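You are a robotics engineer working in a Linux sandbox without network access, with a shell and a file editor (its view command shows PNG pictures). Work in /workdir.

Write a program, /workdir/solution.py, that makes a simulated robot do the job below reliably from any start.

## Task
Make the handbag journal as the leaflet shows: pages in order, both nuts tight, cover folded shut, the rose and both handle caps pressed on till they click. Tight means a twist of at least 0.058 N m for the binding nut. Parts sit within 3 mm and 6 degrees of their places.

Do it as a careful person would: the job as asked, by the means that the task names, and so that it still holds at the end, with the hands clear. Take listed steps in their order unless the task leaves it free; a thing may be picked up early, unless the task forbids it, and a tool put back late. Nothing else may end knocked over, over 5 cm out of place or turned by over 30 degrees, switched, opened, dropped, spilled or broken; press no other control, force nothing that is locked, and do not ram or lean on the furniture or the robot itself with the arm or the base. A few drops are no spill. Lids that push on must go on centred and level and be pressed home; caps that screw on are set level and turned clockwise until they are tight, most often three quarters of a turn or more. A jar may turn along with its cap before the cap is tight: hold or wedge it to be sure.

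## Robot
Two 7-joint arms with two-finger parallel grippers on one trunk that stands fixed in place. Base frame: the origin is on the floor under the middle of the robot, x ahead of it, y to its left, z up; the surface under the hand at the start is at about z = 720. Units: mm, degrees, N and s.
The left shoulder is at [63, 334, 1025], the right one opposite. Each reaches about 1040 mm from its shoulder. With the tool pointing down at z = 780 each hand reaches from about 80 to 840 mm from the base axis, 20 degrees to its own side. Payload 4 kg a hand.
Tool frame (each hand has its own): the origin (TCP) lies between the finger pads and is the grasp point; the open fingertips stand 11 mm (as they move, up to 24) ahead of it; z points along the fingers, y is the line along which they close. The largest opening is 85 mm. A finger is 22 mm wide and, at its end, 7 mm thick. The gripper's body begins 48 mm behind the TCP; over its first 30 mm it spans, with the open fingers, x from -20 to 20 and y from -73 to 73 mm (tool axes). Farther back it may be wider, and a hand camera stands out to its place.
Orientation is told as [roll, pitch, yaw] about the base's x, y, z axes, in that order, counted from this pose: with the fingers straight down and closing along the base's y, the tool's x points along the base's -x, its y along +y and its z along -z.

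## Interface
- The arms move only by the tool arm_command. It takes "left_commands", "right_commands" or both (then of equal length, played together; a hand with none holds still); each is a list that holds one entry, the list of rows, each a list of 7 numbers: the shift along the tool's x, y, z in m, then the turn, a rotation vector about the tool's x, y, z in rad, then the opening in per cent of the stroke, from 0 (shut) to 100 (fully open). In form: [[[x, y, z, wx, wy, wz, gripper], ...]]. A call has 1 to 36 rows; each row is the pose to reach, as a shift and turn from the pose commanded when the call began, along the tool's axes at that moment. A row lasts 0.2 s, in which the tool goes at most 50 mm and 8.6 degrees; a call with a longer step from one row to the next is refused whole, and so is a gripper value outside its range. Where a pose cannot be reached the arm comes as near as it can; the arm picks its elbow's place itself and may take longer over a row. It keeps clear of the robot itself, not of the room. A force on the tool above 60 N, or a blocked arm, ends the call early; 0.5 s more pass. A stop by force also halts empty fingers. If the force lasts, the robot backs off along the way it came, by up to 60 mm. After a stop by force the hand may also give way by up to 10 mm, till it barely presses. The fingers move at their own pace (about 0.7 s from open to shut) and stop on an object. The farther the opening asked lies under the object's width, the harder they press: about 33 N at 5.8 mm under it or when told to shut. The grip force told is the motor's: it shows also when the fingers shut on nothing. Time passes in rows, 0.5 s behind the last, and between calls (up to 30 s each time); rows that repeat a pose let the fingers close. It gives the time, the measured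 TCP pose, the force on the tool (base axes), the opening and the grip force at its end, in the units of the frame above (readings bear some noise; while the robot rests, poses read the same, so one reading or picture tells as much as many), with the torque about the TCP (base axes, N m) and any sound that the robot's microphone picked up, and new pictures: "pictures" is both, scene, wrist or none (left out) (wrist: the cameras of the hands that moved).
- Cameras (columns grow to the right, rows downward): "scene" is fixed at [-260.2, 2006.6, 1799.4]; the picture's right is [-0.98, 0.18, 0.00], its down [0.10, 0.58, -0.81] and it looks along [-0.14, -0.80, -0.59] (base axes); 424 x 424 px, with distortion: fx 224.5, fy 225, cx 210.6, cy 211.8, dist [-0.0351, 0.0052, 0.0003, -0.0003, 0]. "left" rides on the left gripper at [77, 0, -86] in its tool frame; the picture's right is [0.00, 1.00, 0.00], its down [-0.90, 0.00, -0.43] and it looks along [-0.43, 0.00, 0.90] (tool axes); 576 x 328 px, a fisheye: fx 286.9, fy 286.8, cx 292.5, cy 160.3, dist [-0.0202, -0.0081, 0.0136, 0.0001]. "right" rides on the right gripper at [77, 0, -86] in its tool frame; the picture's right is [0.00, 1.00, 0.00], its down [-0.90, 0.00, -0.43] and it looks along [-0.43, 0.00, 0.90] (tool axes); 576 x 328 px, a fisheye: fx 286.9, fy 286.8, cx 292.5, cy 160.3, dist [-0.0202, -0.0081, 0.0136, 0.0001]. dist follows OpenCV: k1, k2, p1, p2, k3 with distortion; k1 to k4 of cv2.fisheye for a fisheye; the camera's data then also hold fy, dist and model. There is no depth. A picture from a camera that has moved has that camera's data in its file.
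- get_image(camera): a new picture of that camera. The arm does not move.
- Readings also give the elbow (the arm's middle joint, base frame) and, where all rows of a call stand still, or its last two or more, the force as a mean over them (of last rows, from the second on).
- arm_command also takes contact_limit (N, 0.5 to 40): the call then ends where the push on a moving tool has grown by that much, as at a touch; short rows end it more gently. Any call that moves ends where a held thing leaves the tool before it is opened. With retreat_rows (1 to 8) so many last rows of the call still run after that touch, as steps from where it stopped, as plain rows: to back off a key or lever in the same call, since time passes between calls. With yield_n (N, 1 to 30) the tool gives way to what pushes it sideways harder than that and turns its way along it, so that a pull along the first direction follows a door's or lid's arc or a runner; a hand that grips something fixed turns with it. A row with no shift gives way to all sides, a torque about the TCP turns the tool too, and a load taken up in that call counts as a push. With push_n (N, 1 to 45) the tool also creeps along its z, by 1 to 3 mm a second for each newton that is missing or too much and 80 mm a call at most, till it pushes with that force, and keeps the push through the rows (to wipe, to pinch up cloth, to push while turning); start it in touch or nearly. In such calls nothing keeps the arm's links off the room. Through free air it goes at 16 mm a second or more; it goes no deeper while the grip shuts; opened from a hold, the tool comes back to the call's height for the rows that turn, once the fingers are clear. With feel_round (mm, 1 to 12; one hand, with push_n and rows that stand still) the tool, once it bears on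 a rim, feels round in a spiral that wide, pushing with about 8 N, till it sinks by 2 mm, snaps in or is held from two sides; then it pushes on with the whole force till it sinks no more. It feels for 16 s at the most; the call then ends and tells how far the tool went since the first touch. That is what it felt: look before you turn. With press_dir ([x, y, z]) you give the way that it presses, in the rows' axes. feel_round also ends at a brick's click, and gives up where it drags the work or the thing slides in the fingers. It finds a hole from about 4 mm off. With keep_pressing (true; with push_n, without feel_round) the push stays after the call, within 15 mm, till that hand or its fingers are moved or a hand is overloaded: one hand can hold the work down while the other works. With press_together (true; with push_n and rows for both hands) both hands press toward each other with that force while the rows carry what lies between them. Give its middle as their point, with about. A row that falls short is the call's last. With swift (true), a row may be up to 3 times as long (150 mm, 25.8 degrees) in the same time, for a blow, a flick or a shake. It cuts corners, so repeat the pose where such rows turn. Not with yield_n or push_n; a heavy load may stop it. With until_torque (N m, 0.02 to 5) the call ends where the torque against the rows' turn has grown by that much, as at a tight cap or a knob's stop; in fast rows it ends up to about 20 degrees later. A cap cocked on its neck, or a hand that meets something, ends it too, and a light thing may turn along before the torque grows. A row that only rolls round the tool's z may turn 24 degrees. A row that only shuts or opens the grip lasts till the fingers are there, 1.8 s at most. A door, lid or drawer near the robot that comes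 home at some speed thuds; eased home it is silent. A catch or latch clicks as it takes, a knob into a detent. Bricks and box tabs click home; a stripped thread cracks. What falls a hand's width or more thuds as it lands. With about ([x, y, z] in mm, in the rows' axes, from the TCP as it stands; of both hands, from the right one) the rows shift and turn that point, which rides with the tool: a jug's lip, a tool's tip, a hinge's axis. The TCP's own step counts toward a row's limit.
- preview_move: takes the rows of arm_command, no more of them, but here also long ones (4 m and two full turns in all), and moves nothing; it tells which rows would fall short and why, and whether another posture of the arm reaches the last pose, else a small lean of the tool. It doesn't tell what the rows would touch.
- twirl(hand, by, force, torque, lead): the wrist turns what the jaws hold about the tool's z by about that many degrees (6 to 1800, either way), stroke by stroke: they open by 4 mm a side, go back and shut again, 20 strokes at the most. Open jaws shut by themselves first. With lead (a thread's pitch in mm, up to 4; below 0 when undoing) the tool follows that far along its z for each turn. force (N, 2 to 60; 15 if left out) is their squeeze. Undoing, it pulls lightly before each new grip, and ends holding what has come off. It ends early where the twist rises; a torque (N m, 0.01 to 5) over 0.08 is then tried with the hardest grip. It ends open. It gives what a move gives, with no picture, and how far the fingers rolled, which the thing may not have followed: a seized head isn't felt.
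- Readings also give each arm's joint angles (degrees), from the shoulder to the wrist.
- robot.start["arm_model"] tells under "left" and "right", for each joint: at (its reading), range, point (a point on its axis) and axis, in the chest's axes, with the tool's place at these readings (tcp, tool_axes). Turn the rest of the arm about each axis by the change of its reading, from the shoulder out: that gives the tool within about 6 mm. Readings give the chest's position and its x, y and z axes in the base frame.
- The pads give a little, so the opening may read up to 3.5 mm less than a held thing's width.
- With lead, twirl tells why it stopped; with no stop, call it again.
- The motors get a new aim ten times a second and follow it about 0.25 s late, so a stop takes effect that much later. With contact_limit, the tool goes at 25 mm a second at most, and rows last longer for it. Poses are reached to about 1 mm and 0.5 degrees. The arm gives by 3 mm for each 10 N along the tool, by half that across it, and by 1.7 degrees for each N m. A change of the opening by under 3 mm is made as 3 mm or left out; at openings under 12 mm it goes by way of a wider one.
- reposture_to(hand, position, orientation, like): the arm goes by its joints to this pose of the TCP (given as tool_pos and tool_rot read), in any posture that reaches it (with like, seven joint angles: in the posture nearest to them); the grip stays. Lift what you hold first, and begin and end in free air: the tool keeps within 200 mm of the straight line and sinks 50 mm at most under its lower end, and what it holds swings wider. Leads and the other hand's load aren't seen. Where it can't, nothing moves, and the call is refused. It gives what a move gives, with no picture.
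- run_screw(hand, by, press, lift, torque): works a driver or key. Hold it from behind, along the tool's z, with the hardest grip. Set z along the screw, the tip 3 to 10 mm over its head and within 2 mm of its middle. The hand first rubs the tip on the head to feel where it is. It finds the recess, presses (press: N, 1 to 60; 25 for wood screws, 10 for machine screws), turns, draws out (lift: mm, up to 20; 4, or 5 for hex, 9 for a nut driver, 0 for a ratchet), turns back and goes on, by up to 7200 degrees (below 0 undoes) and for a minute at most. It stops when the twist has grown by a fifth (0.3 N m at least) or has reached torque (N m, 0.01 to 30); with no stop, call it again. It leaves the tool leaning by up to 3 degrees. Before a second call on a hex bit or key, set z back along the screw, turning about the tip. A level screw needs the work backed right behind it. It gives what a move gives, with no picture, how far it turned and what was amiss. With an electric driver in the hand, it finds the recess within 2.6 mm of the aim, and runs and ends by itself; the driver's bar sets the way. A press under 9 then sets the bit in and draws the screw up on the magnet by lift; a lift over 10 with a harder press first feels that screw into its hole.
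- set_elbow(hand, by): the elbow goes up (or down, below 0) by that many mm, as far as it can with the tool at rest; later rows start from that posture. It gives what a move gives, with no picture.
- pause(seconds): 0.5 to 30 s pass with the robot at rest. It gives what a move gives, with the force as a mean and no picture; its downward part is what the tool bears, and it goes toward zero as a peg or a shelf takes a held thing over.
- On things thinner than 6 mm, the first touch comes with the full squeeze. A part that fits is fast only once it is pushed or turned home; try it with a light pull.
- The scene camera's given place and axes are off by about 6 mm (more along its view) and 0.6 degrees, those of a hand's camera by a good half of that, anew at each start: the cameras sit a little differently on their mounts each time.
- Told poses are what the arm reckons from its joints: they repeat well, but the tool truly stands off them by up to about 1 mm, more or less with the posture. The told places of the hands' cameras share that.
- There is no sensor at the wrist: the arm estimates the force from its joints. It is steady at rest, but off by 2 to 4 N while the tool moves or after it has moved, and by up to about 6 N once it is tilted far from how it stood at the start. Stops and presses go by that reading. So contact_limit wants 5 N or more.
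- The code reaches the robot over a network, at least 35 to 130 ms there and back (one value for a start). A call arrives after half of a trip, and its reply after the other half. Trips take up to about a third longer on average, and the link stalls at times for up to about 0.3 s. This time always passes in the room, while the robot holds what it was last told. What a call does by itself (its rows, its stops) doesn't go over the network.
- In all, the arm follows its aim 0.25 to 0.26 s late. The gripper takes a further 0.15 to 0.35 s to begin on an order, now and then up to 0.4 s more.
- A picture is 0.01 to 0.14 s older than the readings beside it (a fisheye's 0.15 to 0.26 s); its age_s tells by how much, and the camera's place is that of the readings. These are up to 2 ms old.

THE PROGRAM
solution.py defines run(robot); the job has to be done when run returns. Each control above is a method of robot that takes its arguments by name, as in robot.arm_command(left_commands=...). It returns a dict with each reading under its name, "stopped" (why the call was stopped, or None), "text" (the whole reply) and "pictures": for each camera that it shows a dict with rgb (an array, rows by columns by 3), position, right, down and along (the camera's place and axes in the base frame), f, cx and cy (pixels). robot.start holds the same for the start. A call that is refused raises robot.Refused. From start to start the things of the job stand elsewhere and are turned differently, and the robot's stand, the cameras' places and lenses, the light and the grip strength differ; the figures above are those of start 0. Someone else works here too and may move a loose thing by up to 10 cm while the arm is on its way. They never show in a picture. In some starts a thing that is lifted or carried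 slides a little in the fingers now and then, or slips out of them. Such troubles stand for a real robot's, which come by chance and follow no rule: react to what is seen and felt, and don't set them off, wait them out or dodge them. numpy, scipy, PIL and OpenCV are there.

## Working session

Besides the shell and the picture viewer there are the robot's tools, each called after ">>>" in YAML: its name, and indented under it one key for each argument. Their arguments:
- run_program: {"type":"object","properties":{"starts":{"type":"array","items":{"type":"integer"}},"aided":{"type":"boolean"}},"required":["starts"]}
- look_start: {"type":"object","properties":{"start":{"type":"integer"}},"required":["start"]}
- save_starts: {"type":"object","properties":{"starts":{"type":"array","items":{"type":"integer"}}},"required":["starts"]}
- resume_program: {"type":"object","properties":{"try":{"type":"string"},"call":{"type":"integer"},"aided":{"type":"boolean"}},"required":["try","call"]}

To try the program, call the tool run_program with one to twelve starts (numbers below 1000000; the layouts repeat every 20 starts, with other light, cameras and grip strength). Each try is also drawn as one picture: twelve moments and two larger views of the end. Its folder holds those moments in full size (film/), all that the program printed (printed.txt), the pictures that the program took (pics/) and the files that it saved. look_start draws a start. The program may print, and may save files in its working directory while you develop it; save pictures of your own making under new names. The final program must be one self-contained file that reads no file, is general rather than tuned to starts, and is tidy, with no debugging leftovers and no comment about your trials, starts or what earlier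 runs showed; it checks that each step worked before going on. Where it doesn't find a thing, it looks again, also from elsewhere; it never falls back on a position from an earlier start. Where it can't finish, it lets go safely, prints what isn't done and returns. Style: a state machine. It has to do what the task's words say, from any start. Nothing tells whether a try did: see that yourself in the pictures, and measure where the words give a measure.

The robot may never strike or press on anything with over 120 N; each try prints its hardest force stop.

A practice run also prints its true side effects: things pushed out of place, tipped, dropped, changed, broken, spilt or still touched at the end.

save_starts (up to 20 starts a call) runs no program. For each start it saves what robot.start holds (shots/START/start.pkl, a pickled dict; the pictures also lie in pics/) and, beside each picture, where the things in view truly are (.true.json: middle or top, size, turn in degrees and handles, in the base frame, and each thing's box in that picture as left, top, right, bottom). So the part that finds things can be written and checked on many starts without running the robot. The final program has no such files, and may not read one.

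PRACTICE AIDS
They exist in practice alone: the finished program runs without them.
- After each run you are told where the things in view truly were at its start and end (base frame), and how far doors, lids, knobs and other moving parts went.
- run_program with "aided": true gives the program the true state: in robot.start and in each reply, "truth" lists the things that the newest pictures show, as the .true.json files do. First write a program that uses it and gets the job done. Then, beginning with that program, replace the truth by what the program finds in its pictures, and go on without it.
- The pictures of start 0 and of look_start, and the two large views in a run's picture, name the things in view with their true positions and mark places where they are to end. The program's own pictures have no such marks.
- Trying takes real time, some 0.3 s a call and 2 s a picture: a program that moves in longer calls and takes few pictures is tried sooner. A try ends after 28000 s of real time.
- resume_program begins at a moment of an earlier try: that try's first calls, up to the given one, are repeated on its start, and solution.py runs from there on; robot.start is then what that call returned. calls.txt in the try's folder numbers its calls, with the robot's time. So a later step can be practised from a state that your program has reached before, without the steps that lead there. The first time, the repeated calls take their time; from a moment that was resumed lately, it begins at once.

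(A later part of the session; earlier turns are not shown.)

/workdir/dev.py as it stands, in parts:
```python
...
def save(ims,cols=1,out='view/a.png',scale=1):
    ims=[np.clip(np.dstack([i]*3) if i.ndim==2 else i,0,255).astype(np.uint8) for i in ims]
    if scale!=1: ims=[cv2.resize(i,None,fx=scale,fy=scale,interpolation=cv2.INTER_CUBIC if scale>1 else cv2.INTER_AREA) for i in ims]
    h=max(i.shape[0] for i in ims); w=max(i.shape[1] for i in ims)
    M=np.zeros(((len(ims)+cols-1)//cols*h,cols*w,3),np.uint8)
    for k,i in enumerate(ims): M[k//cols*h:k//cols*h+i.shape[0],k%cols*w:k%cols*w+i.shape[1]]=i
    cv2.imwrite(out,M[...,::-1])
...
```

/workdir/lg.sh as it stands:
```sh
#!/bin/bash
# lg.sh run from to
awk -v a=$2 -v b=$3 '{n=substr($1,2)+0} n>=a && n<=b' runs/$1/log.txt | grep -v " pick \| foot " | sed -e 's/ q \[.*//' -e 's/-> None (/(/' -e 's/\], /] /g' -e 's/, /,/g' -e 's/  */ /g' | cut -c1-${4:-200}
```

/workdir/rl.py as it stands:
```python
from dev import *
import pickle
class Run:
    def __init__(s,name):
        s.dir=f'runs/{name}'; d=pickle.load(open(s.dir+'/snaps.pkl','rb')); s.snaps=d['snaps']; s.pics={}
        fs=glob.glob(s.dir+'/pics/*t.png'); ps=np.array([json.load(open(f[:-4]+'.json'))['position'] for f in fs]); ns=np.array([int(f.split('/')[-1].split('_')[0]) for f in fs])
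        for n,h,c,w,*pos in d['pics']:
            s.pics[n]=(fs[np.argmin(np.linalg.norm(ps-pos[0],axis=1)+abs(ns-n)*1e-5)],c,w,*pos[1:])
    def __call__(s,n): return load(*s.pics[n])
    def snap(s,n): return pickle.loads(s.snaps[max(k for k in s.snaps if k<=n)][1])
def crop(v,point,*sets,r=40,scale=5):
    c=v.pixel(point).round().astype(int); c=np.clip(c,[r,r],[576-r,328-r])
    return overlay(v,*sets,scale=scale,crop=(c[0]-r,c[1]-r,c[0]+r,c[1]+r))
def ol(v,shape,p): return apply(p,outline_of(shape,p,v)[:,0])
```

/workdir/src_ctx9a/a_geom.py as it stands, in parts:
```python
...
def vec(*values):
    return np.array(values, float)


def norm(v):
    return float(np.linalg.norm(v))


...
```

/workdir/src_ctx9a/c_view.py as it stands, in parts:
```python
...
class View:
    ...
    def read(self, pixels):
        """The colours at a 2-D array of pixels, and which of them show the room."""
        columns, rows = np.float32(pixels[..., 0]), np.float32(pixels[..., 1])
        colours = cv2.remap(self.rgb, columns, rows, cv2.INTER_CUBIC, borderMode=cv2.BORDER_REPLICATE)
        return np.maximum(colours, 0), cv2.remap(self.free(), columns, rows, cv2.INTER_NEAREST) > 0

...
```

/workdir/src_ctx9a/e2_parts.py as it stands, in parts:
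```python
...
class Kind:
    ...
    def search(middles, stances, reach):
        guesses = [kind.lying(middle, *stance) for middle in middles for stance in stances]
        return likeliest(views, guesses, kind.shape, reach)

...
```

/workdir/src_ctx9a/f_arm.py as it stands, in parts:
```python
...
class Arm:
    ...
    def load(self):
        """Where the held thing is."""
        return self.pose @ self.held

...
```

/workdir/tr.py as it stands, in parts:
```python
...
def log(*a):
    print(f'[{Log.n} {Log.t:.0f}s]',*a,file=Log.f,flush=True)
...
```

```bash
cd /workdir && cat > t_leads.py <<'EOF'
from rl import *
def truth(s,kind):
    T=[]
    for f in glob.glob(f'shots/{s%20}/pics/*.true.json'):
        d=json.load(open(f)); d=d if isinstance(d,list) else d.get('things',d)
        T+=[t['centre'][:2] for t in d if kind in t['name'] and 'centre' in t]
    return np.unique(np.array(T),axis=0)
for d in sorted(glob.glob(f'runs/{sys.argv[1]}_*')):
    s=int(d.split('start')[1]); L=open(d+'/log.txt').read().split('\n'); out=[]
    for kind in('nut','rose','cap'):
        T=truth(s,kind); seen={}; fits=[]
        for l in L:
            m=re.search(rf'leads {kind} V(\d+) (\[.*\])',l)
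            if m:
                for q,x,y in eval(m[2]):
                    i=np.linalg.norm(T-(x,y),axis=1); k=int(i.argmin()) if i.min()<12 else -1
                    if q<2: seen.setdefault(k,[]).append(q)
            m=re.search(rf'fit_part \[(.*?)\] {kind} \[(.*?)\] -> .*, ([\d.]+)\]$',l)
            if m:
                i=np.linalg.norm(T-eval(m[2])[:2],axis=1).min(); fits.append(('T' if i<12 else 'f')+m[3][1:]+("'" if m[1].count('V')>2 else ''))
        nf=[f for f in fits if f[0]=='f']
        out.append(f"{kind}: true {[v[0] for k,v in seen.items() if k>=0]} false<={max(seen.get(-1,[0]))} {' '.join(f for f in fits if f[0]=='T')} nf{len(nf)}")
    print(s,' | '.join(out))
EOF
python3 t_leads.py 032
```

```text
200 nut: true [1.2, 1.25] false<=0.8 T.48 T.46 nf0 | rose: true [1.22] false<=0.48 T.62 T.64 T.61 nf0 | cap: true [1.11, 0.82] false<=0 T.49 T.5 nf0
201 nut: true [1.19, 1.2] false<=1.06 T.57 T.6 nf21 | rose: true [0.46] false<=0.68 T.32 T.26' T.54 T.25 T.24' T.36 T.27' T.27 T.43' nf19 | cap: true [1.29, 1.23] false<=0 T.55 T.57 nf0
202 nut: true [1.13, 1.3] false<=1.11 T.53 T.27 T.15' nf29 | rose: true [0.94] false<=0.53 T.58 T.6 nf0 | cap: true [1.26, 1.19] false<=0 T.52 T.54 nf0
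203 nut: true [1.23, 1.22] false<=1.01 T.56 T.56 nf20 | rose: true [0.89] false<=0.54 T.59 T.58 nf0 | cap: true [1.14] false<=1.21 T.53 nf1
204 nut: true [1.24, 1.12] false<=1.1 T.51 T.46 nf6 | rose: true [0.7] false<=0.47 T.57 T.56 T.58 nf0 | cap: true [1.19, 1.08] false<=0 T.56 T.51 nf0
205 nut: true [1.2, 1.17] false<=1.05 T.53 T.54 nf8 | rose: true [1.25] false<=0.47 T.66 T.67 nf0 | cap: true [0.93, 1.12] false<=0 T.5 T.51 nf0
206 nut: true [1.17, 1.1] false<=1.24 T.5 T.29 T.16' nf4 | rose: true [0.58] false<=0.83 T.65 T.64 nf0 | cap: true [1.14, 0.85] false<=0 T.49 T.42 nf0
207 nut: true [0.78, 1.18] false<=0.69 T.52 T.55 nf0 | rose: true [0.68] false<=0.58 T.55 T.48 T.6 nf0 | cap: true [1.21, 1.01] false<=1.31 T.57 T.53 nf7
208 nut: true [1.11, 1.12] false<=0.84 T.47 T.55 nf0 | rose: true [] false<=1.34  nf2 | cap: true [1.22, 1.2] false<=0 T.52 T.56 nf0
209 nut: true [1.32, 1.11] false<=1.05 T.53 T.51 nf4 | rose: true [1.28] false<=0.47 T.65 T.65 nf0 | cap: true [1.16, 1.02] false<=0.68 T.5 T.46 nf0
210 nut: true [1.19] false<=1.12 T.56 nf1 | rose: true [1.02] false<=0.45 T.58 T.57 T.62 nf0 | cap: true [1.15, 0.99] false<=0 T.53 T.52 nf0
211 nut: true [1.04, 1.13] false<=0.63 T.49 T.5 T.52 nf0 | rose: true [1.21] false<=0.45 T.6 T.59 nf0 | cap: true [1.18, 0.73] false<=1.16 T.54 T.32 T.36' nf1
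```

```bash
cd /workdir && ./lg.sh 032_start201 433 470 150 | grep "leads\|fit_part\|XX\|==" | head -8;  ./lg.sh 032_start201 569 695 150 | grep "fit_part\|XX\|==\|push" | grep -v "push 7\|push 9\|push 1[24]"| head -12; ./lg.sh 032_start206 142 201 150 | grep "fit_part\|XX\|=="; ./lg.sh 032_start202 365 387 150 | grep "leads\|fit_part"; python3 -c "
from rl import *
ims=[]
r=Run('032_start202'); ims+=[crop(r(n),vec(521,249,730),r=30,scale=3) for n in (189,192,195,198)]
r=Run('032_start201'); ns=[n for n in sorted(r.pics) if 433<n<480][:4]; print(ns); ims+=[crop(r(n),vec(379,491,732),r=30,scale=3) for n in ns]
r=Run('032_start201'); ns=[n for n in sorted(r.pics) if 569<n<600][:4]; print(ns); ims+=[crop(r(n),vec(379,491,732),r=30,scale=3) for n in ns]
save(ims,6)"
```

```text
[433 1006s] == TIGHTEN_NUTS real 2800
[433 1006s] == MAKE_ROOM real 2800
[437 1016s] leads rose V437 [(0.46,371,487),(0.43,544,279),(0.43,577,313),(0.42,388,492),(0.42,607,279),(0.26,638,251)]
[438 1018s] leads rose V438 [(0.63,399,492),(0.47,634,313),(0.46,371,487),(0.44,572,311),(0.44,606,282),(0.43,544,279)]
[439 1021s] leads rose V439 [(0.88,382,482),(0.65,558,56),(0.63,399,492),(0.47,634,313),(0.44,572,311),(0.44,606,282)]
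[444 1032s] fit_part ['V441','V444'] rose [369.17,487.79,732.0] -> [([381.0,491.4,735.3] 0.0,0.0),0.32]
[450 1050s] fit_part ['V441','V444','V447','V450'] rose [369.17,487.79,732.0] -> [([380.4,490.8,735.0] 0.0,0.0),0.26]
[450 1050s] leads rose V441 [(0.65,558,56),(0.63,399,492),(0.59,369,487),(0.47,634,313),(0.44,572,311),(0.44,606,282)]
[569 1342s] == MAKE_ROOM real 3174
[584 1376s] fit_part ['V581','V584'] rose [388.68,491.77,732.0] -> [([378.9,490.8,726.9] 0.0,0.0),0.54]
[587 1384s] == FOLD_FRONT real 3209
[621 1452s] == FOLD_FLAP real 3366
[641 1490s] == PRESS_ROSE real 3482
[647 1502s] fit_part ['V644','V647'] rose [369.75,487.88,732.0] -> [([369.6,492.4,774.5] 145.5,91.6),0.25]
[651 1519s] fit_part ['V644','V647','V650','V651'] rose [369.75,487.88,732.0] -> [([379.7,490.8,737.0] 0.0,0.0),0.24]
[660 1545s] fit_part ['V657','V660'] rose [369.88,487.37,732.0] -> [([380.4,490.7,731.6] 0.0,0.0),0.36]
[666 1564s] fit_part ['V657','V660','V663','V666'] rose [369.88,487.37,732.0] -> [([381.4,490.4,734.7] 0.0,0.0),0.27]
[673 1584s] fit_part ['V670','V673'] rose [368.66,486.97,732.0] -> [([386.3,486.8,760.0] -87.3,89.0),0.27]
[676 1597s] fit_part ['V670','V673','V675','V676'] rose [368.66,486.97,732.0] -> [([378.9,490.8,725.5] 0.0,0.0),0.43]
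[689 1628s] left push 19 ([604.2,145.4,788.9] 93.2,179.4) w 24.1 F [-2.4,0.9,19.4]
[142 266s] == SET_NUTS real 454
[151 286s] fit_part ['V148','V151'] nut [360.81,236.12,732.0] -> [([359.9,235.3,758.1] 119.1,95.4),0.38]
[157 298s] fit_part ['V154','V157'] nut [361.36,263.63,732.0] -> [([357.5,269.8,733.1] 1.1,80.4),0.29]
[163 313s] fit_part ['V154','V157','V160','V163'] nut [361.36,263.63,732.0] -> [([356.8,254.6,735.3] 179.5,96.1),0.26]
[170 330s] fit_part ['V167','V170'] nut [590.31,316.16,732.0] -> [([589.9,316.1,723.6] 0.0,0.0),0.29]
[176 345s] fit_part ['V167','V170','V173','V176'] nut [590.31,316.16,732.0] -> [([589.8,316.2,723.4] 0.0,0.0),0.16]
[183 363s] fit_part ['V180','V183'] nut [572.08,256.46,732.0] -> [([571.7,256.1,726.8] 0.0,0.0),0.54]
[201 400s] == SET_NUTS real 673
[201 400s] == TIGHTEN_NUTS real 673
[366 787s] leads nut V366 [(1.11,455,226),(0.91,391,80),(0.89,265,26),(0.82,395,-74),(0.82,264,-68),(0.74,394,-105)]
[371 798s] fit_part ['V368','V371'] nut [456.99,225.26,732.0] -> [([456.9,224.8,724.2] 0.0,0.0),0.56]
[437, 438, 439, 441]
[570, 571, 572, 574]
```

```bash
cd /workdir && wc -l src/*.py && ls
```

```text
  139 src/a_geom.py
   48 src/b_kit.py
  155 src/c_view.py
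  138 src/d_cover.py
  183 src/e1_edges.py
  157 src/e2_parts.py
  108 src/e3_handle.py
  288 src/f_arm.py
  471 src/g_bench.py
  340 src/h_job.py
 2027 total
Run 032: starts 200-211 unaided debug (opt_plain.py), src_ctx9a
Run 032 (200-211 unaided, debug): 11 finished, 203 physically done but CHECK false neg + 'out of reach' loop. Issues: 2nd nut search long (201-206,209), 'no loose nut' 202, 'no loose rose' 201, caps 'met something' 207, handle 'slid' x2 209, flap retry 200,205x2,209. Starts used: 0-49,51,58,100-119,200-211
__pycache__
ba.py
base.py
cal6.npy
cal6_0.npy
cal6_1.npy
cam.py
cover_ortho.png
data.py
dbg.py
dev.py
e1.py
e2.py
e3.py
e4.py
e5.py
e6.py
e7.py
ed.py
fake.py
folds.py
leads.pkl
lg.sh
m1.py
m2.py
m3.py
mk.sh
mont.py
opt.py
opt_plain.py
opt_torture.py
pagecols.pkl
parts_db.py
pics
res.py
rl.py
runs
shots
solution.py
src
src_ctx3
src_ctx4
src_ctx5
src_ctx6
src_ctx7
src_ctx8a
src_ctx9a
start0
sub.py
t.py
t1.py
t10.py
t2.py
t3.py
t4.py
t5.py
t6.py
t7.py
t8.py
t9.py
t_col.py
t_h.py
t_keep.py
t_leads.py
tab.py
tr.py
view
x1.py
x2.py
```

```bash
cd /workdir && cat src/g_bench.py
```

```text
# ---------------------------------------------------------------- finding and handling things

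class State(Enum):
    SURVEY = "finding the cover and the pressing block"
    SEAT_COVER = "laying the cover on the block"
    CALIBRATE = "measuring the cameras against the cover"
    STACK_PAGES = "stacking the pages"
    SET_NUTS = "setting the nuts on their posts"
    TIGHTEN_NUTS = "tightening the nuts"
    MAKE_ROOM = "making room to fold"
    FOLD_FRONT = "folding the front panel"
    FOLD_FLAP = "folding the flap"
    PRESS_ROSE = "pressing the rose on"
    LAY_HANDLE = "laying the handle on its pins"
    PRESS_CAPS = "pressing the caps on"
    CHECK = "checking the finished journal"
    DONE = "done"


ACROSS = (165.0, 180.0, 195.0)      # yaws at which the picture's long side lies along the bench
FLAP_V = 32.0                       # where along its width the flap is folded and held


class Bench:
    """What is known of the things on the bench, and the skills to find, take and press them."""

    def __init__(self, robot):
        self.robot = robot
        self.left, self.right = Arm(robot, "left"), Arm(robot, "right")
        self.block = self.cover = self.handle = self.handle_view = None
        self.calibrated = self.creased = self.folded = self.clasped = False
        self.unchecked = False      # a part was carried toward its place, and may or may not be there
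        self.pages, self.colours = {}, {}
        self.leads = {NUT: [], ROSE: [], CAP: []}

    def use(self, arm):
        """Gets the other arm out of the way, unless it is holding the cover down."""
        other = self.right if arm is self.left else self.left
        if not other.pressing:
            other.park()
        return arm

    def on_cover(self, arm, point=(0, 0, 0)):
        """The cover's pose, shifted to a point of it, as an arm measures it."""
        return arm.bias @ self.cover @ pose(point)

    def seat(self):
        return self.block @ flat((SEAT_ON_BLOCK, 0, CARD))

    def sweep(self, arm, *first):
        """Points to look at: where the arm last let go, some others, and then the whole bench from there outward."""
        first = [point for point in (arm.let_go_at, *first) if point is not None]
        columns = (320, 60) if self.right.pressing else (320, 30, -240)
        rest = [self.block[:3, 3] + (x, arm.side * y, 0) for y in columns for x in (-140, 20)]
        return first + (sorted(rest, key=lambda point: norm(point - first[0])) if first else rest)

    # -- the cover

    def fit_open(self, view, guess, sigma=ANY_WAY):
        """The open cover's pose near a guess, or None. Once the front panel is creased, it no longer lies flat."""
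        return fit_cover(view, guess, sigma, (-137, 0 if self.creased else 175))

    def overview(self, point):
        return self.use(self.left).look(point, 265, ACROSS, aside=0.3)

    def find_cover(self):
        """Looks for the open cover, at its last place first."""
        points = [vec(x, y, BLOCK_Z) for x in (560, 400) for y in (100, 350, -150)]
        if self.cover is not None:
            points.insert(0, apply(self.cover, (20, 0, 0)))
        for point in points:
            view = self.overview(point)
            cover, score = spot_cover(view)
            cover = self.fit_open(view, cover) if score > (0.2 if self.creased else 0.33) else None
            if cover is not None:
                self.cover = cover
                return view
        raise Trouble("the cover was not found")

    def find_block(self, view):
        """Looks again from over where the block seems to be, till it is in the middle of the picture."""
        for aside, least in ((-200, 0.38), (200, 0.38), (0, 0.38), (0, 0.31)):
            for _ in range(3):
                block, score = spot_block(view, self.cover)
                if score < 0.3:
                    break
                if abs(block[1, 3] - view.position[1]) < 45 and score > least:
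                    self.block = block
                    self.left.fence = self.right.fence = block[0, 3] + 125
                    return
                view = self.overview(block[:3, 3])
            view = self.overview(vec(*self.cover[:2, 3], BLOCK_Z) + (0, aside, 0))
        raise Trouble("the pressing block was not found")

    def track(self, arm, view, reach=12):
        """Brings the cover's pose up to date from a close picture; tells whether that showed it."""
        guess = self.on_cover(arm)
        cover = fit_bag(view, guess, self.clasped, reach) if self.folded else self.fit_open(view, guess, ON_LEVEL)
        if cover is not None:
            self.cover = inverse(arm.bias) @ cover
        return cover is not None

    def look_at_cover(self, arm, point, height, yaws, aside=0.2):
        """A picture of a point of the cover, with its pose brought up to date; looks from higher up if need be."""
        for rise, reach in ((0, 12), (80, 110), (0, 12)):
            view = arm.look(self.on_cover(arm, point)[:3, 3], height + rise, yaws, aside)
            if self.track(arm, view, reach) and not rise:
                return view
        raise Trouble("the cover is not where it was", None if self.folded else State.SEAT_COVER)

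    def bag_view(self):
        """A picture of the folded bag and its handle from above, with the bag's pose brought up to date."""
        return self.look_at_cover(self.use(self.right), HANDLE_SEAT[:3, 3], 175, [-90], aside=0.1)

    # -- pages and handle

    def sweep_for_pages(self, stances):
        """Yields, after each picture, all that has looked like a page at some heights and tilts so far."""
        arm, finds = self.use(self.left), []
        for point in self.sweep(arm, *(self.block[:3, 3] + (-165, y, 0) for y in (95, -95))):
            view = arm.look(point, 250, ACROSS)
            finds += [find for z, tilt in stances for find in spot_pages(view, z, tilt)]
            finds = [self.without_glare(find) for find in distinct(finds, 20)]
            yield finds

    def find_pages(self):
        """Finds all the pages, and notes how their colours look in this light."""
        for finds in self.sweep_for_pages([(PAGE_Z, 0)]):
            if len(finds) >= len(PAGE_ORDER):
                for name, index in name_colours([colour for *_, colour in finds], PAGE_COLOURS, PAGE_ORDER).items():
                    _, self.pages[name], self.colours[name] = finds[index]
                return
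        raise Trouble("the pages were not found")

    def find_page(self, name):
        """Finds a page that is no longer where it was."""
        taken = [self.on_cover(self.left, (PAGE_SEAT, 0, 0)), *self.pages.values()]
        for finds in self.sweep_for_pages([(PAGE_Z + rise, 8) for rise in (-6, 4, 16)]):
            for _, page, colour in finds:
                if self.may_be(name, colour) and all(norm((page - other)[:2, 3]) > 15 for other in taken):
                    return page
        self.unchecked = True
        raise Trouble(f"the {name} page was not found")

    def may_be(self, name, colour):
        """Whether a colour suits a page nearly as well as it suits any."""
        errors = {page: norm(tint(colour) - tint(known)) for page, known in self.colours.items()}
        return errors[name] < min(errors.values()) + 0.22

    def without_glare(self, find):
        """A page that shows white from afar is looked at closely, as its colour may be drowned."""
        quality, page, colour = find
        if colour.min() < 235 or quality == np.inf:
            return find
        view = self.left.look(page[:3, 3], 135, aside=0.4)
        return np.inf, page, page_colour(view, page)

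    def find_handle(self):
        arm = self.use(self.right)
        last = None if self.handle is None else apply(self.handle, HANDLE_MIDDLE)
        for point in self.sweep(arm, last, *(self.block[:3, 3] + (20, y, 0) for y in (-300, -150))):
            view = self.handle_view = arm.look(point, 240, ACROSS)
            for z, sigma in ((BLOCK_Z + 2, ANY_WAY), (BLOCK_Z + 20, (30, 30, 15, 15, 15, 30))):
                handle, score = spot_handle(view, z, lambda grid: under_cover(self.cover, grid) & (not self.folded))
                self.handle = fit_handle([view], handle, sigma) if score > 0.4 else None
                if self.handle is not None:
                    return
        raise Trouble("the handle was not found")

    def take_handle(self, place):
        """Takes the handle near the apex of its arc, where the fingers have room and a place for it is in reach."""
        arm, doubt = self.right, 0 if self.calibrated else 9
        grid, busy = clutter(self.handle_view, BLOCK_Z)
        options = []
        for run in BEAD_PITCH * np.arange(-5, 6):
            bead, along = bead_at(run)
            sunk = np.clip((BLOCK_Z + 2.5 - apply(self.handle, bead)[2]) / 2, 0, 1)
            for yaw in (0, 180):
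                hold = pose(bead + UP * (finger_reach(2 * BEAD_RADIUS) - 5), tool(heading(along) + yaw))
                cost = arm.awkward(self.handle @ hold) + arm.awkward(place @ hold) + abs(run) / 5
                options.append((cost + sunk * self.fouling(grid, busy, BEAD_RADIUS, self.handle @ hold), hold))
        _, hold = min(options, key=lambda option: option[0])
        view = arm.shoot(raised(self.handle @ hold, 45), place @ hold, opening=28 + doubt)
        handle = fit_handle([view, self.handle_view] if self.calibrated else [view], self.handle)
        if handle is None:
            raise Trouble("the handle is not where it was")
        self.handle = handle
        arm.pick(handle, raised(handle @ hold, -doubt), 2 * BEAD_RADIUS, 0, clear=16 + 2 * doubt, slack=5 + 2 * doubt)

    def crowding(self, handle, height):
        """Whether the handle lies on the cover's seat, or higher than a height where the flap is hooked."""
        u, v, z = apply(inverse(self.seat()) @ handle, BEADS[:, 0]).T
        return ((u > -165) & (u < 200) & (abs(v) < 78) | (u > -225) & (abs(v - FLAP_V) < 28) & (z > height)).any()

    def clear_handle(self, height):
        """Moves the handle away from the block if it is in the way; tells whether it was."""
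        self.find_handle()
        if not self.crowding(self.handle, height):
            return False
        place = at_height(levelled(self.handle), BOARD_Z + BEAD_RADIUS)
        while self.crowding(moved(place, 12 * self.block[:3, 0]), -np.inf):
            place = moved(place, -5 * self.block[:3, 0])
        arm = self.right
        self.take_handle(place)
        arm.travel(arm.putting(at_height(place, BLOCK_Z + BEAD_RADIUS + 4)), height=790)
        arm.touch(arm.putting(at_height(place, BLOCK_Z + BEAD_RADIUS)))
        arm.release()
        self.handle = place
        return True

    # -- nuts, rose and caps

    def arm_for(self, kind):
        return self.use(self.right if kind is CAP else self.left)

    def loose(self, point, view=None):
        """Whether a loose part may lie at a point: not on the leaflet, nor at or behind a post or an eyelet."""
        fittings = apply(self.cover, POST_POINTS if self.folded else [*POST_POINTS, *EYELETS])
        if view is not None:
            fittings = view.on_plane(view.pixel(fittings), point)
        return point[0] < self.block[0, 3] + 135 and np.linalg.norm((fittings - point)[:, :2], axis=1).min() > 9

    def note_leads(self, view, kind):
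        leads = []
        for clue, spot in spot_parts(view, kind):
            if self.loose(spot[:3, 3], view):
                guesses = [kind.lying(spot[:3, 3], *stance) for stance in ROUGH_STANCES]
                shape = max(locate([view], guess, kind.shape, 3)[1] for guess in guesses)
                leads.append((min(clue, 0.7) + shape - 0.4 * under_cover(self.cover, spot[:3, 3]), spot))
        self.leads[kind] = distinct(self.leads[kind] + leads, 12)

    def inspect(self, arm, kind, lead):
        """Looks closely at a lead from two sides, and at both ends if it is tipped; gives the part and the views."""
        views = [arm.look(lead[:3, 3], 150)]
        spots = [spot[:3, 3] for _, spot in spot_parts(views[0], kind) if norm((spot - lead)[:2, 3]) < 14]
        if spots:
            views.append(arm.look(spots[0], 145, arm.yaw + vec(-120, -90, 90, 120), aside=0.5))
            part, score = fit_part(views, kind, spots[0])
            if score > 0.22 and kind.suits(views, kind.middle(part)) and self.loose(part[:3, 3]):
                if 10 < tilt_of(part) < 170 or score < 0.4:
                    views += [arm.look(kind.middle(part), 145, heading(part[:3, 2]) + end + vec(-20, 0, 20), aside=0.75)
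                              for end in (0, 180)]
                    part, score = fit_part(views, kind, spots[0])
                if score > 0.3 and min(locate([view], part, kind.shape, 0.5)[1] for view in views[:2]) > 0.15:
                    return part, views
        self.note_leads(views[0], kind)
        return None

    def find_part(self, kind):
        """Follows up the leads for a kind of part, sweeping the bench for more; the find stays the first lead.

        Places where grasps came to nothing are left till last.
        """
        arm, refuted = self.arm_for(kind), []
        points = self.sweep(arm, self.leads[kind][0][1][:3, 3] if self.leads[kind] else None)
        for count, point in enumerate([None, *points]):
            if point is not None:
                self.note_leads(arm.look(point, 230, ACROSS), kind)
            last = count == len(points)
            while self.leads[kind] and self.leads[kind][0][0] > (0.3 if last else 1.0 if count < 3 else 0.85):
                lead = self.leads[kind].pop(0)[1]
                if len(refuted) > 15 or any(norm((lead - other)[:2, 3]) < 8 for other in refuted):
                    continue
                if not last and sum(norm((lead - grasp)[:2, 3]) < 14 for grasp in arm.fumbles) > 2:
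                    self.leads[kind].append((0.31, lead))
                    continue
                found = self.inspect(arm, kind, lead)
                if found:
                    self.leads[kind].insert(0, (2.0, pose(kind.middle(found[0]))))
                    return found
                refuted.append(lead)
        raise Trouble(f"no loose {kind.name} was found")

    def take_part(self, arm, kind, part, views, grasp, *later):
        """Looks once more from just over a grasp, and takes the part."""
        view = arm.shoot(raised(grasp, 32), *later, opening=2 * kind.radius + 16)
        seen, score = locate([view], part, kind.shape, 3, 0.25)
        if score < 0.25:
            arm.fumbles.append(grasp)
            raise Trouble(f"the {kind.name} is not where it was")
        if gap(seen, part)[0] < 1.2:
            seen, _ = fit_edges([view, *views], seen, kind.shape, (3, 3, 2, 0, 0, 0), (0.8,))
        arm.pick(seen, moved(grasp, (seen - part)[:3, 3]), 2 * kind.radius, kind.squeeze,
                 clear=kind.height + 2, slack=3 if tilt_of(part) < 10 else 7)

    def restage(self, kind, part, views):
        """Sets a part down on a free spot nearby, turned as far toward upright as one grasp allows."""
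        arm, tilt = self.arm_for(kind), tilt_of(part)
        middle, floor = kind.middle(part), kind.lowest(part)
        grid, busy = clutter(views[0], floor)
        options = []
        for direction in [heading(part[:3, 2])] if 10 < tilt < 170 else ALL_YAWS:
            for camera, lean in ((camera, lean) for camera in (180, 0) for lean in (-20, -10, 0, 10, 20, 26)):
                tip = vec(*middle[:2], floor + 1 + 11 * np.sin(np.radians(abs(lean)))) - toward(direction) * lean / 10
                grasp = (pose(tip, tool(direction + camera, toward(direction + 90) * lean))
                         @ pose(-UP * finger_reach(2 * kind.radius)))
                by = min(tilt, lean + (10 if not camera else 44 if tilt < 100 else 54))
                short = max(0, tilt - by - (25 if tilt < 120 else 100))
                cost = self.cramped(arm, grasp) + self.fouling(grid, busy, kind.radius, grasp)
                options.append((cost + abs(lean - tilt / 4) / 4 + 2 * short, grasp, toward(direction + 90) * -by))
        _, grasp, righting = min(options, key=lambda option: option[0])
        stance = turn(righting) @ part[:3, :3]
        u, v, _ = np.moveaxis(apply(inverse(self.seat()), grid), -1, 0)
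        cost = (ndimage.maximum_filter(blur(busy, 4), 35) + ((abs(u) < 230) & (abs(v) < 105))
                + np.linalg.norm(grid - middle, axis=2) / 300
                - np.linalg.norm(grid - arm.shoulder, axis=2).clip(0, 440) / 150)
        spot = grid[np.unravel_index(cost.argmin(), cost.shape)]
        hold = inverse(part) @ grasp

        def trouble_at(place):
            again = pose(spot, turn(swing(UP, place[:3, 2]) / 4) @ TOOL_DOWN)
            return (self.cramped(arm, place @ hold) + (tilt_of(place) > 40) * arm.strain(again)
                    + max(0, 430 - norm(apply(place @ hold, WRIST) - arm.shoulder)) / 5)

        place = min((pose(spot, turn(UP * yaw) @ stance) for yaw in ALL_YAWS), key=trouble_at)
        place = raised(place, TABLE_Z - 1 - kind.lowest(place))
        self.take_part(arm, kind, part, views, grasp)
        arm.travel(arm.putting(raised(place, 25)), height=800)
        arm.touch(arm.putting(place))
        self.leads[kind][0] = (2.0, pose(kind.middle(arm.load())))
        arm.release(14)

    def cramped(self, arm, target):
        """A cost for an awkward pose, and for one that brings the hand's body low over the cover."""
        u, v, z = apply(inverse(self.cover) @ target, HAND_HULL).T
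        return arm.awkward(target) + 2 * np.max((50 - z)[(abs(u) < 110) & (abs(v) < 100)], initial=0)

    @staticmethod
    def fouling(grid, busy, radius, grasp):
        """A cost for whatever shows where the fingers would come down beside a thing of a radius."""
        centre = apply(grasp, UP * finger_reach(2 * radius))
        along, across, _ = np.moveaxis(abs((grid - centre) @ turn(UP * heading(grasp[:3, 1]))), -1, 0)
        under = (across < 13) & (along > radius + 4) & (along < radius + 19)
        return 150 * busy[under].sum() / (under.sum() + 1)

    def holds(self, arm, kind, seats):
        """The ways (cost, place, hold) to hold a part at some seats, each a place on the cover, pitch and offset."""
        ways = [(abs(pitch) / 2, place, kind.hold(pitch, offset)) for place, pitch, offset in seats]
        return [(cost + arm.awkward(self.on_cover(arm) @ place @ hold), place, hold) for cost, place, hold in ways]

    def fetch(self, kind, seats):
        """Takes a loose part for the most convenient of some seats, and gives that seat's place on the cover."""
        for _ in range(8):
            part, views = self.find_part(kind)
            if tilt_of(part) < 10:
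                break
            self.restage(kind, part, views)
        else:
            raise Trouble(f"the {kind.name} would not stand upright")
        arm = self.arm_for(kind)
        grid, busy = clutter(views[0], part[2, 3] + 3)
        turns = [flat(part[:3, 3], yaw) for yaw in ALL_YAWS]
        fouling = [self.fouling(grid, busy, kind.radius, turned @ kind.hold(0, 0)) for turned in turns]
        options = [(cost + foul + arm.awkward(turned @ hold)
                    + abs(arm.winding(turned @ hold) - arm.winding(self.on_cover(arm) @ place @ hold)) / 60,
                    turned, hold, place)
                   for cost, place, hold in self.holds(arm, kind, seats) for turned, foul in zip(turns, fouling)]
        _, part, hold, place = min(options, key=lambda option: option[0])
        self.take_part(arm, kind, part, views, part @ hold)
        return place

    def bring(self, arm, kind, place, top, height):
        """Carries the held part, at a height, over the top of a post, and lowers it toward its place on the cover."""
        for _ in range(2):
            over = arm.putting(self.on_cover(arm) @ at_height(place, top + 35))
            view = arm.shoot(over, height=height)
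            part = fit_held(view, kind, arm.load())
            if part is None or abs(np.dot((part - arm.load())[:3, 3], arm.pose[:3, 0])) > 1.5:
                raise Trouble(f"the {kind.name} has slid in the fingers")
            arm.held = inverse(arm.pose) @ part
            if not self.track(arm, view):
                self.look_at_cover(arm, place[:3, 3], 170, arm.yaw + vec(-30, 0, 30))
                arm.travel(arm.putting(self.on_cover(arm) @ at_height(place, top + 35)), height=height)
            base = self.on_cover(arm) @ at_height(place, 0)
            arm.settle(arm.putting(raised(base, top + 6)), step=15)
            self.unchecked = True
            arm.touch(*(arm.putting(raised(base, z)) for z in (top + 2, place[2, 3] - 0.5)))
            if self.foot(arm) > top - 2:
                arm.push(9, feel_round=2.5)
                arm.push(3)
            if self.foot(arm) < top - 2 and norm((arm.load() - base)[:2, 3]) < 3.5:
                self.leads[kind].pop(0)
                return
            self.unchecked = False
        raise Trouble(f"the {kind.name} did not go on its post")

    def foot(self, arm):
        """The held part's height over the back panel."""
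        return (inverse(self.on_cover(arm)) @ arm.load())[2, 3]

    def press_on(self, kind, seats, top, height):
        """Sets a part on its post and presses till it clicks: in the fingers first, then from on top."""
        arm = self.arm_for(kind)
        arm.clicked = False
        if not self.unchecked:
            self.bring(arm, kind, self.fetch(kind, seats), top, height)
            arm.press_home((12, 19, 25))
            arm.release(6, rise=kind.height + 12)
        elif not self.right.pressing:
            self.bag_view()
        if not arm.clicked:
            _, place, hold = min(self.holds(arm, kind, seats), key=lambda option: option[0])
            rise = (finger_reach(0) - apply(inverse(hold), UP * kind.height)[2]) / -hold[2, 2]
            tips = raised(self.on_cover(arm) @ place @ hold, rise)
            arm.travel(raised(tips, 14), height=height, opening=0)
            arm.settle(raised(tips, 10))
            arm.touch(raised(tips, 8), raised(tips, -6))
            self.unchecked = arm.pose[2, 3] > tips[2, 3] - 1
            if self.unchecked:
                arm.press_home((22, 30, 38, 45))
            arm.go(raised(arm.aim, 25), step=10)
        if not arm.clicked:
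            raise Trouble(f"the {kind.name} did not click")
        self.unchecked = False

    # -- holding and folding the cover

    def finger(self, arm, u, v, z, width=0.0, outer=True, lean=49):
        """The leant hand whose lower finger has its tip's inner or outer corner at a point of the cover."""
        return (self.on_cover(arm, (u, v, z)) @ pose((0, 0, 0), tool(90, (0, arm.side * lean, 0)))
                @ pose((0, arm.side * (width / 2 + 4 * outer), -finger_reach(width))))

    def corner(self, arm):
        """Where on the cover the shut fingers' lower corner is."""
        return apply(inverse(self.on_cover(arm)) @ arm.pose, (0, -4 * arm.side, finger_reach(0)))

    def hold_down(self, u, v):
        """Holds the open cover on the block with the right hand's shut fingers."""
        arm = self.right
        arm.travel(self.finger(arm, u, v, 12), height=790, opening=0)
        if not arm.touch(self.finger(arm, u, v, -4)) or abs(self.corner(arm)[2]) > 3:
            raise Trouble("the fingers did not come down on the cover")
        arm.hold(12)

    def lead_panel(self, arm, v, width, path):
        """Leads a panel along a path: the angles of its strip and of itself, and the finger's place on it."""
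        strip = SPINE_WIDTH if arm.side > 0 else STRIP_WIDTH
        points = [vec(SPINE_HINGE, -CARD / 2, 0) + strip * toward(first) + run * toward(second)
                  + CARD / 2 * toward(second - 90) for first, second, run in path]
        arm.go(*(self.finger(arm, arm.side * u, v, z, width, outer=second > 130)
                 for (u, z, _), (_, second, _) in zip(points, path)), step=8, opening=width, loaded=True)

    def hook_panel(self, arm, v, width, end):
        """Feels for the board, and slides the lower finger just over it, under a panel that overhangs the block."""
        def at(depth, z):
            return self.finger(arm, end - arm.side * depth, v, z, width, outer=False)

        arm.travel(at(-9, 20), opening=width)
        arm.settle(at(-9, 3), step=6)
        arm.touch(at(-9, -8))
        low = np.clip((arm.pose - at(-9, 0))[2, 3] + 1.0, -5, -2.8)
        arm.go(at(-8, low), rest=2)
        free = arm.force
        arm.go(at(3, low), at(6, low + 0.5), at(9, 0), at(12, 4), step=2.5, rest=2)
        if norm((arm.force - free)[:2]) > 7:
            arm.go(at(-9, 4), step=5)
            raise Trouble("the finger did not get under the panel")

    def close_panel(self, arm, v, width, last, height, places):
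        """Shuts the fingers over a panel, comes down on it from a height, and wipes along it through some places.

        The strip leans in too far as it is led; the wipe draws the panel back till its eyelet drops over the post.
        """
        for opening in np.linspace(width, 0, int(width / 25) + 2)[1:]:
            self.lead_panel(arm, v, opening, [last])
        arm.go(self.finger(arm, places[0], v, height), step=3)
        if not arm.touch(self.finger(arm, places[0], v, 19)):
            raise Trouble("the panel did not come along")
        arm.push(7, rows=3)
        arm.push(9, *((u - self.corner(arm)[0]) * self.cover[:3, 0] for u in places[1:]), rows=4)
```

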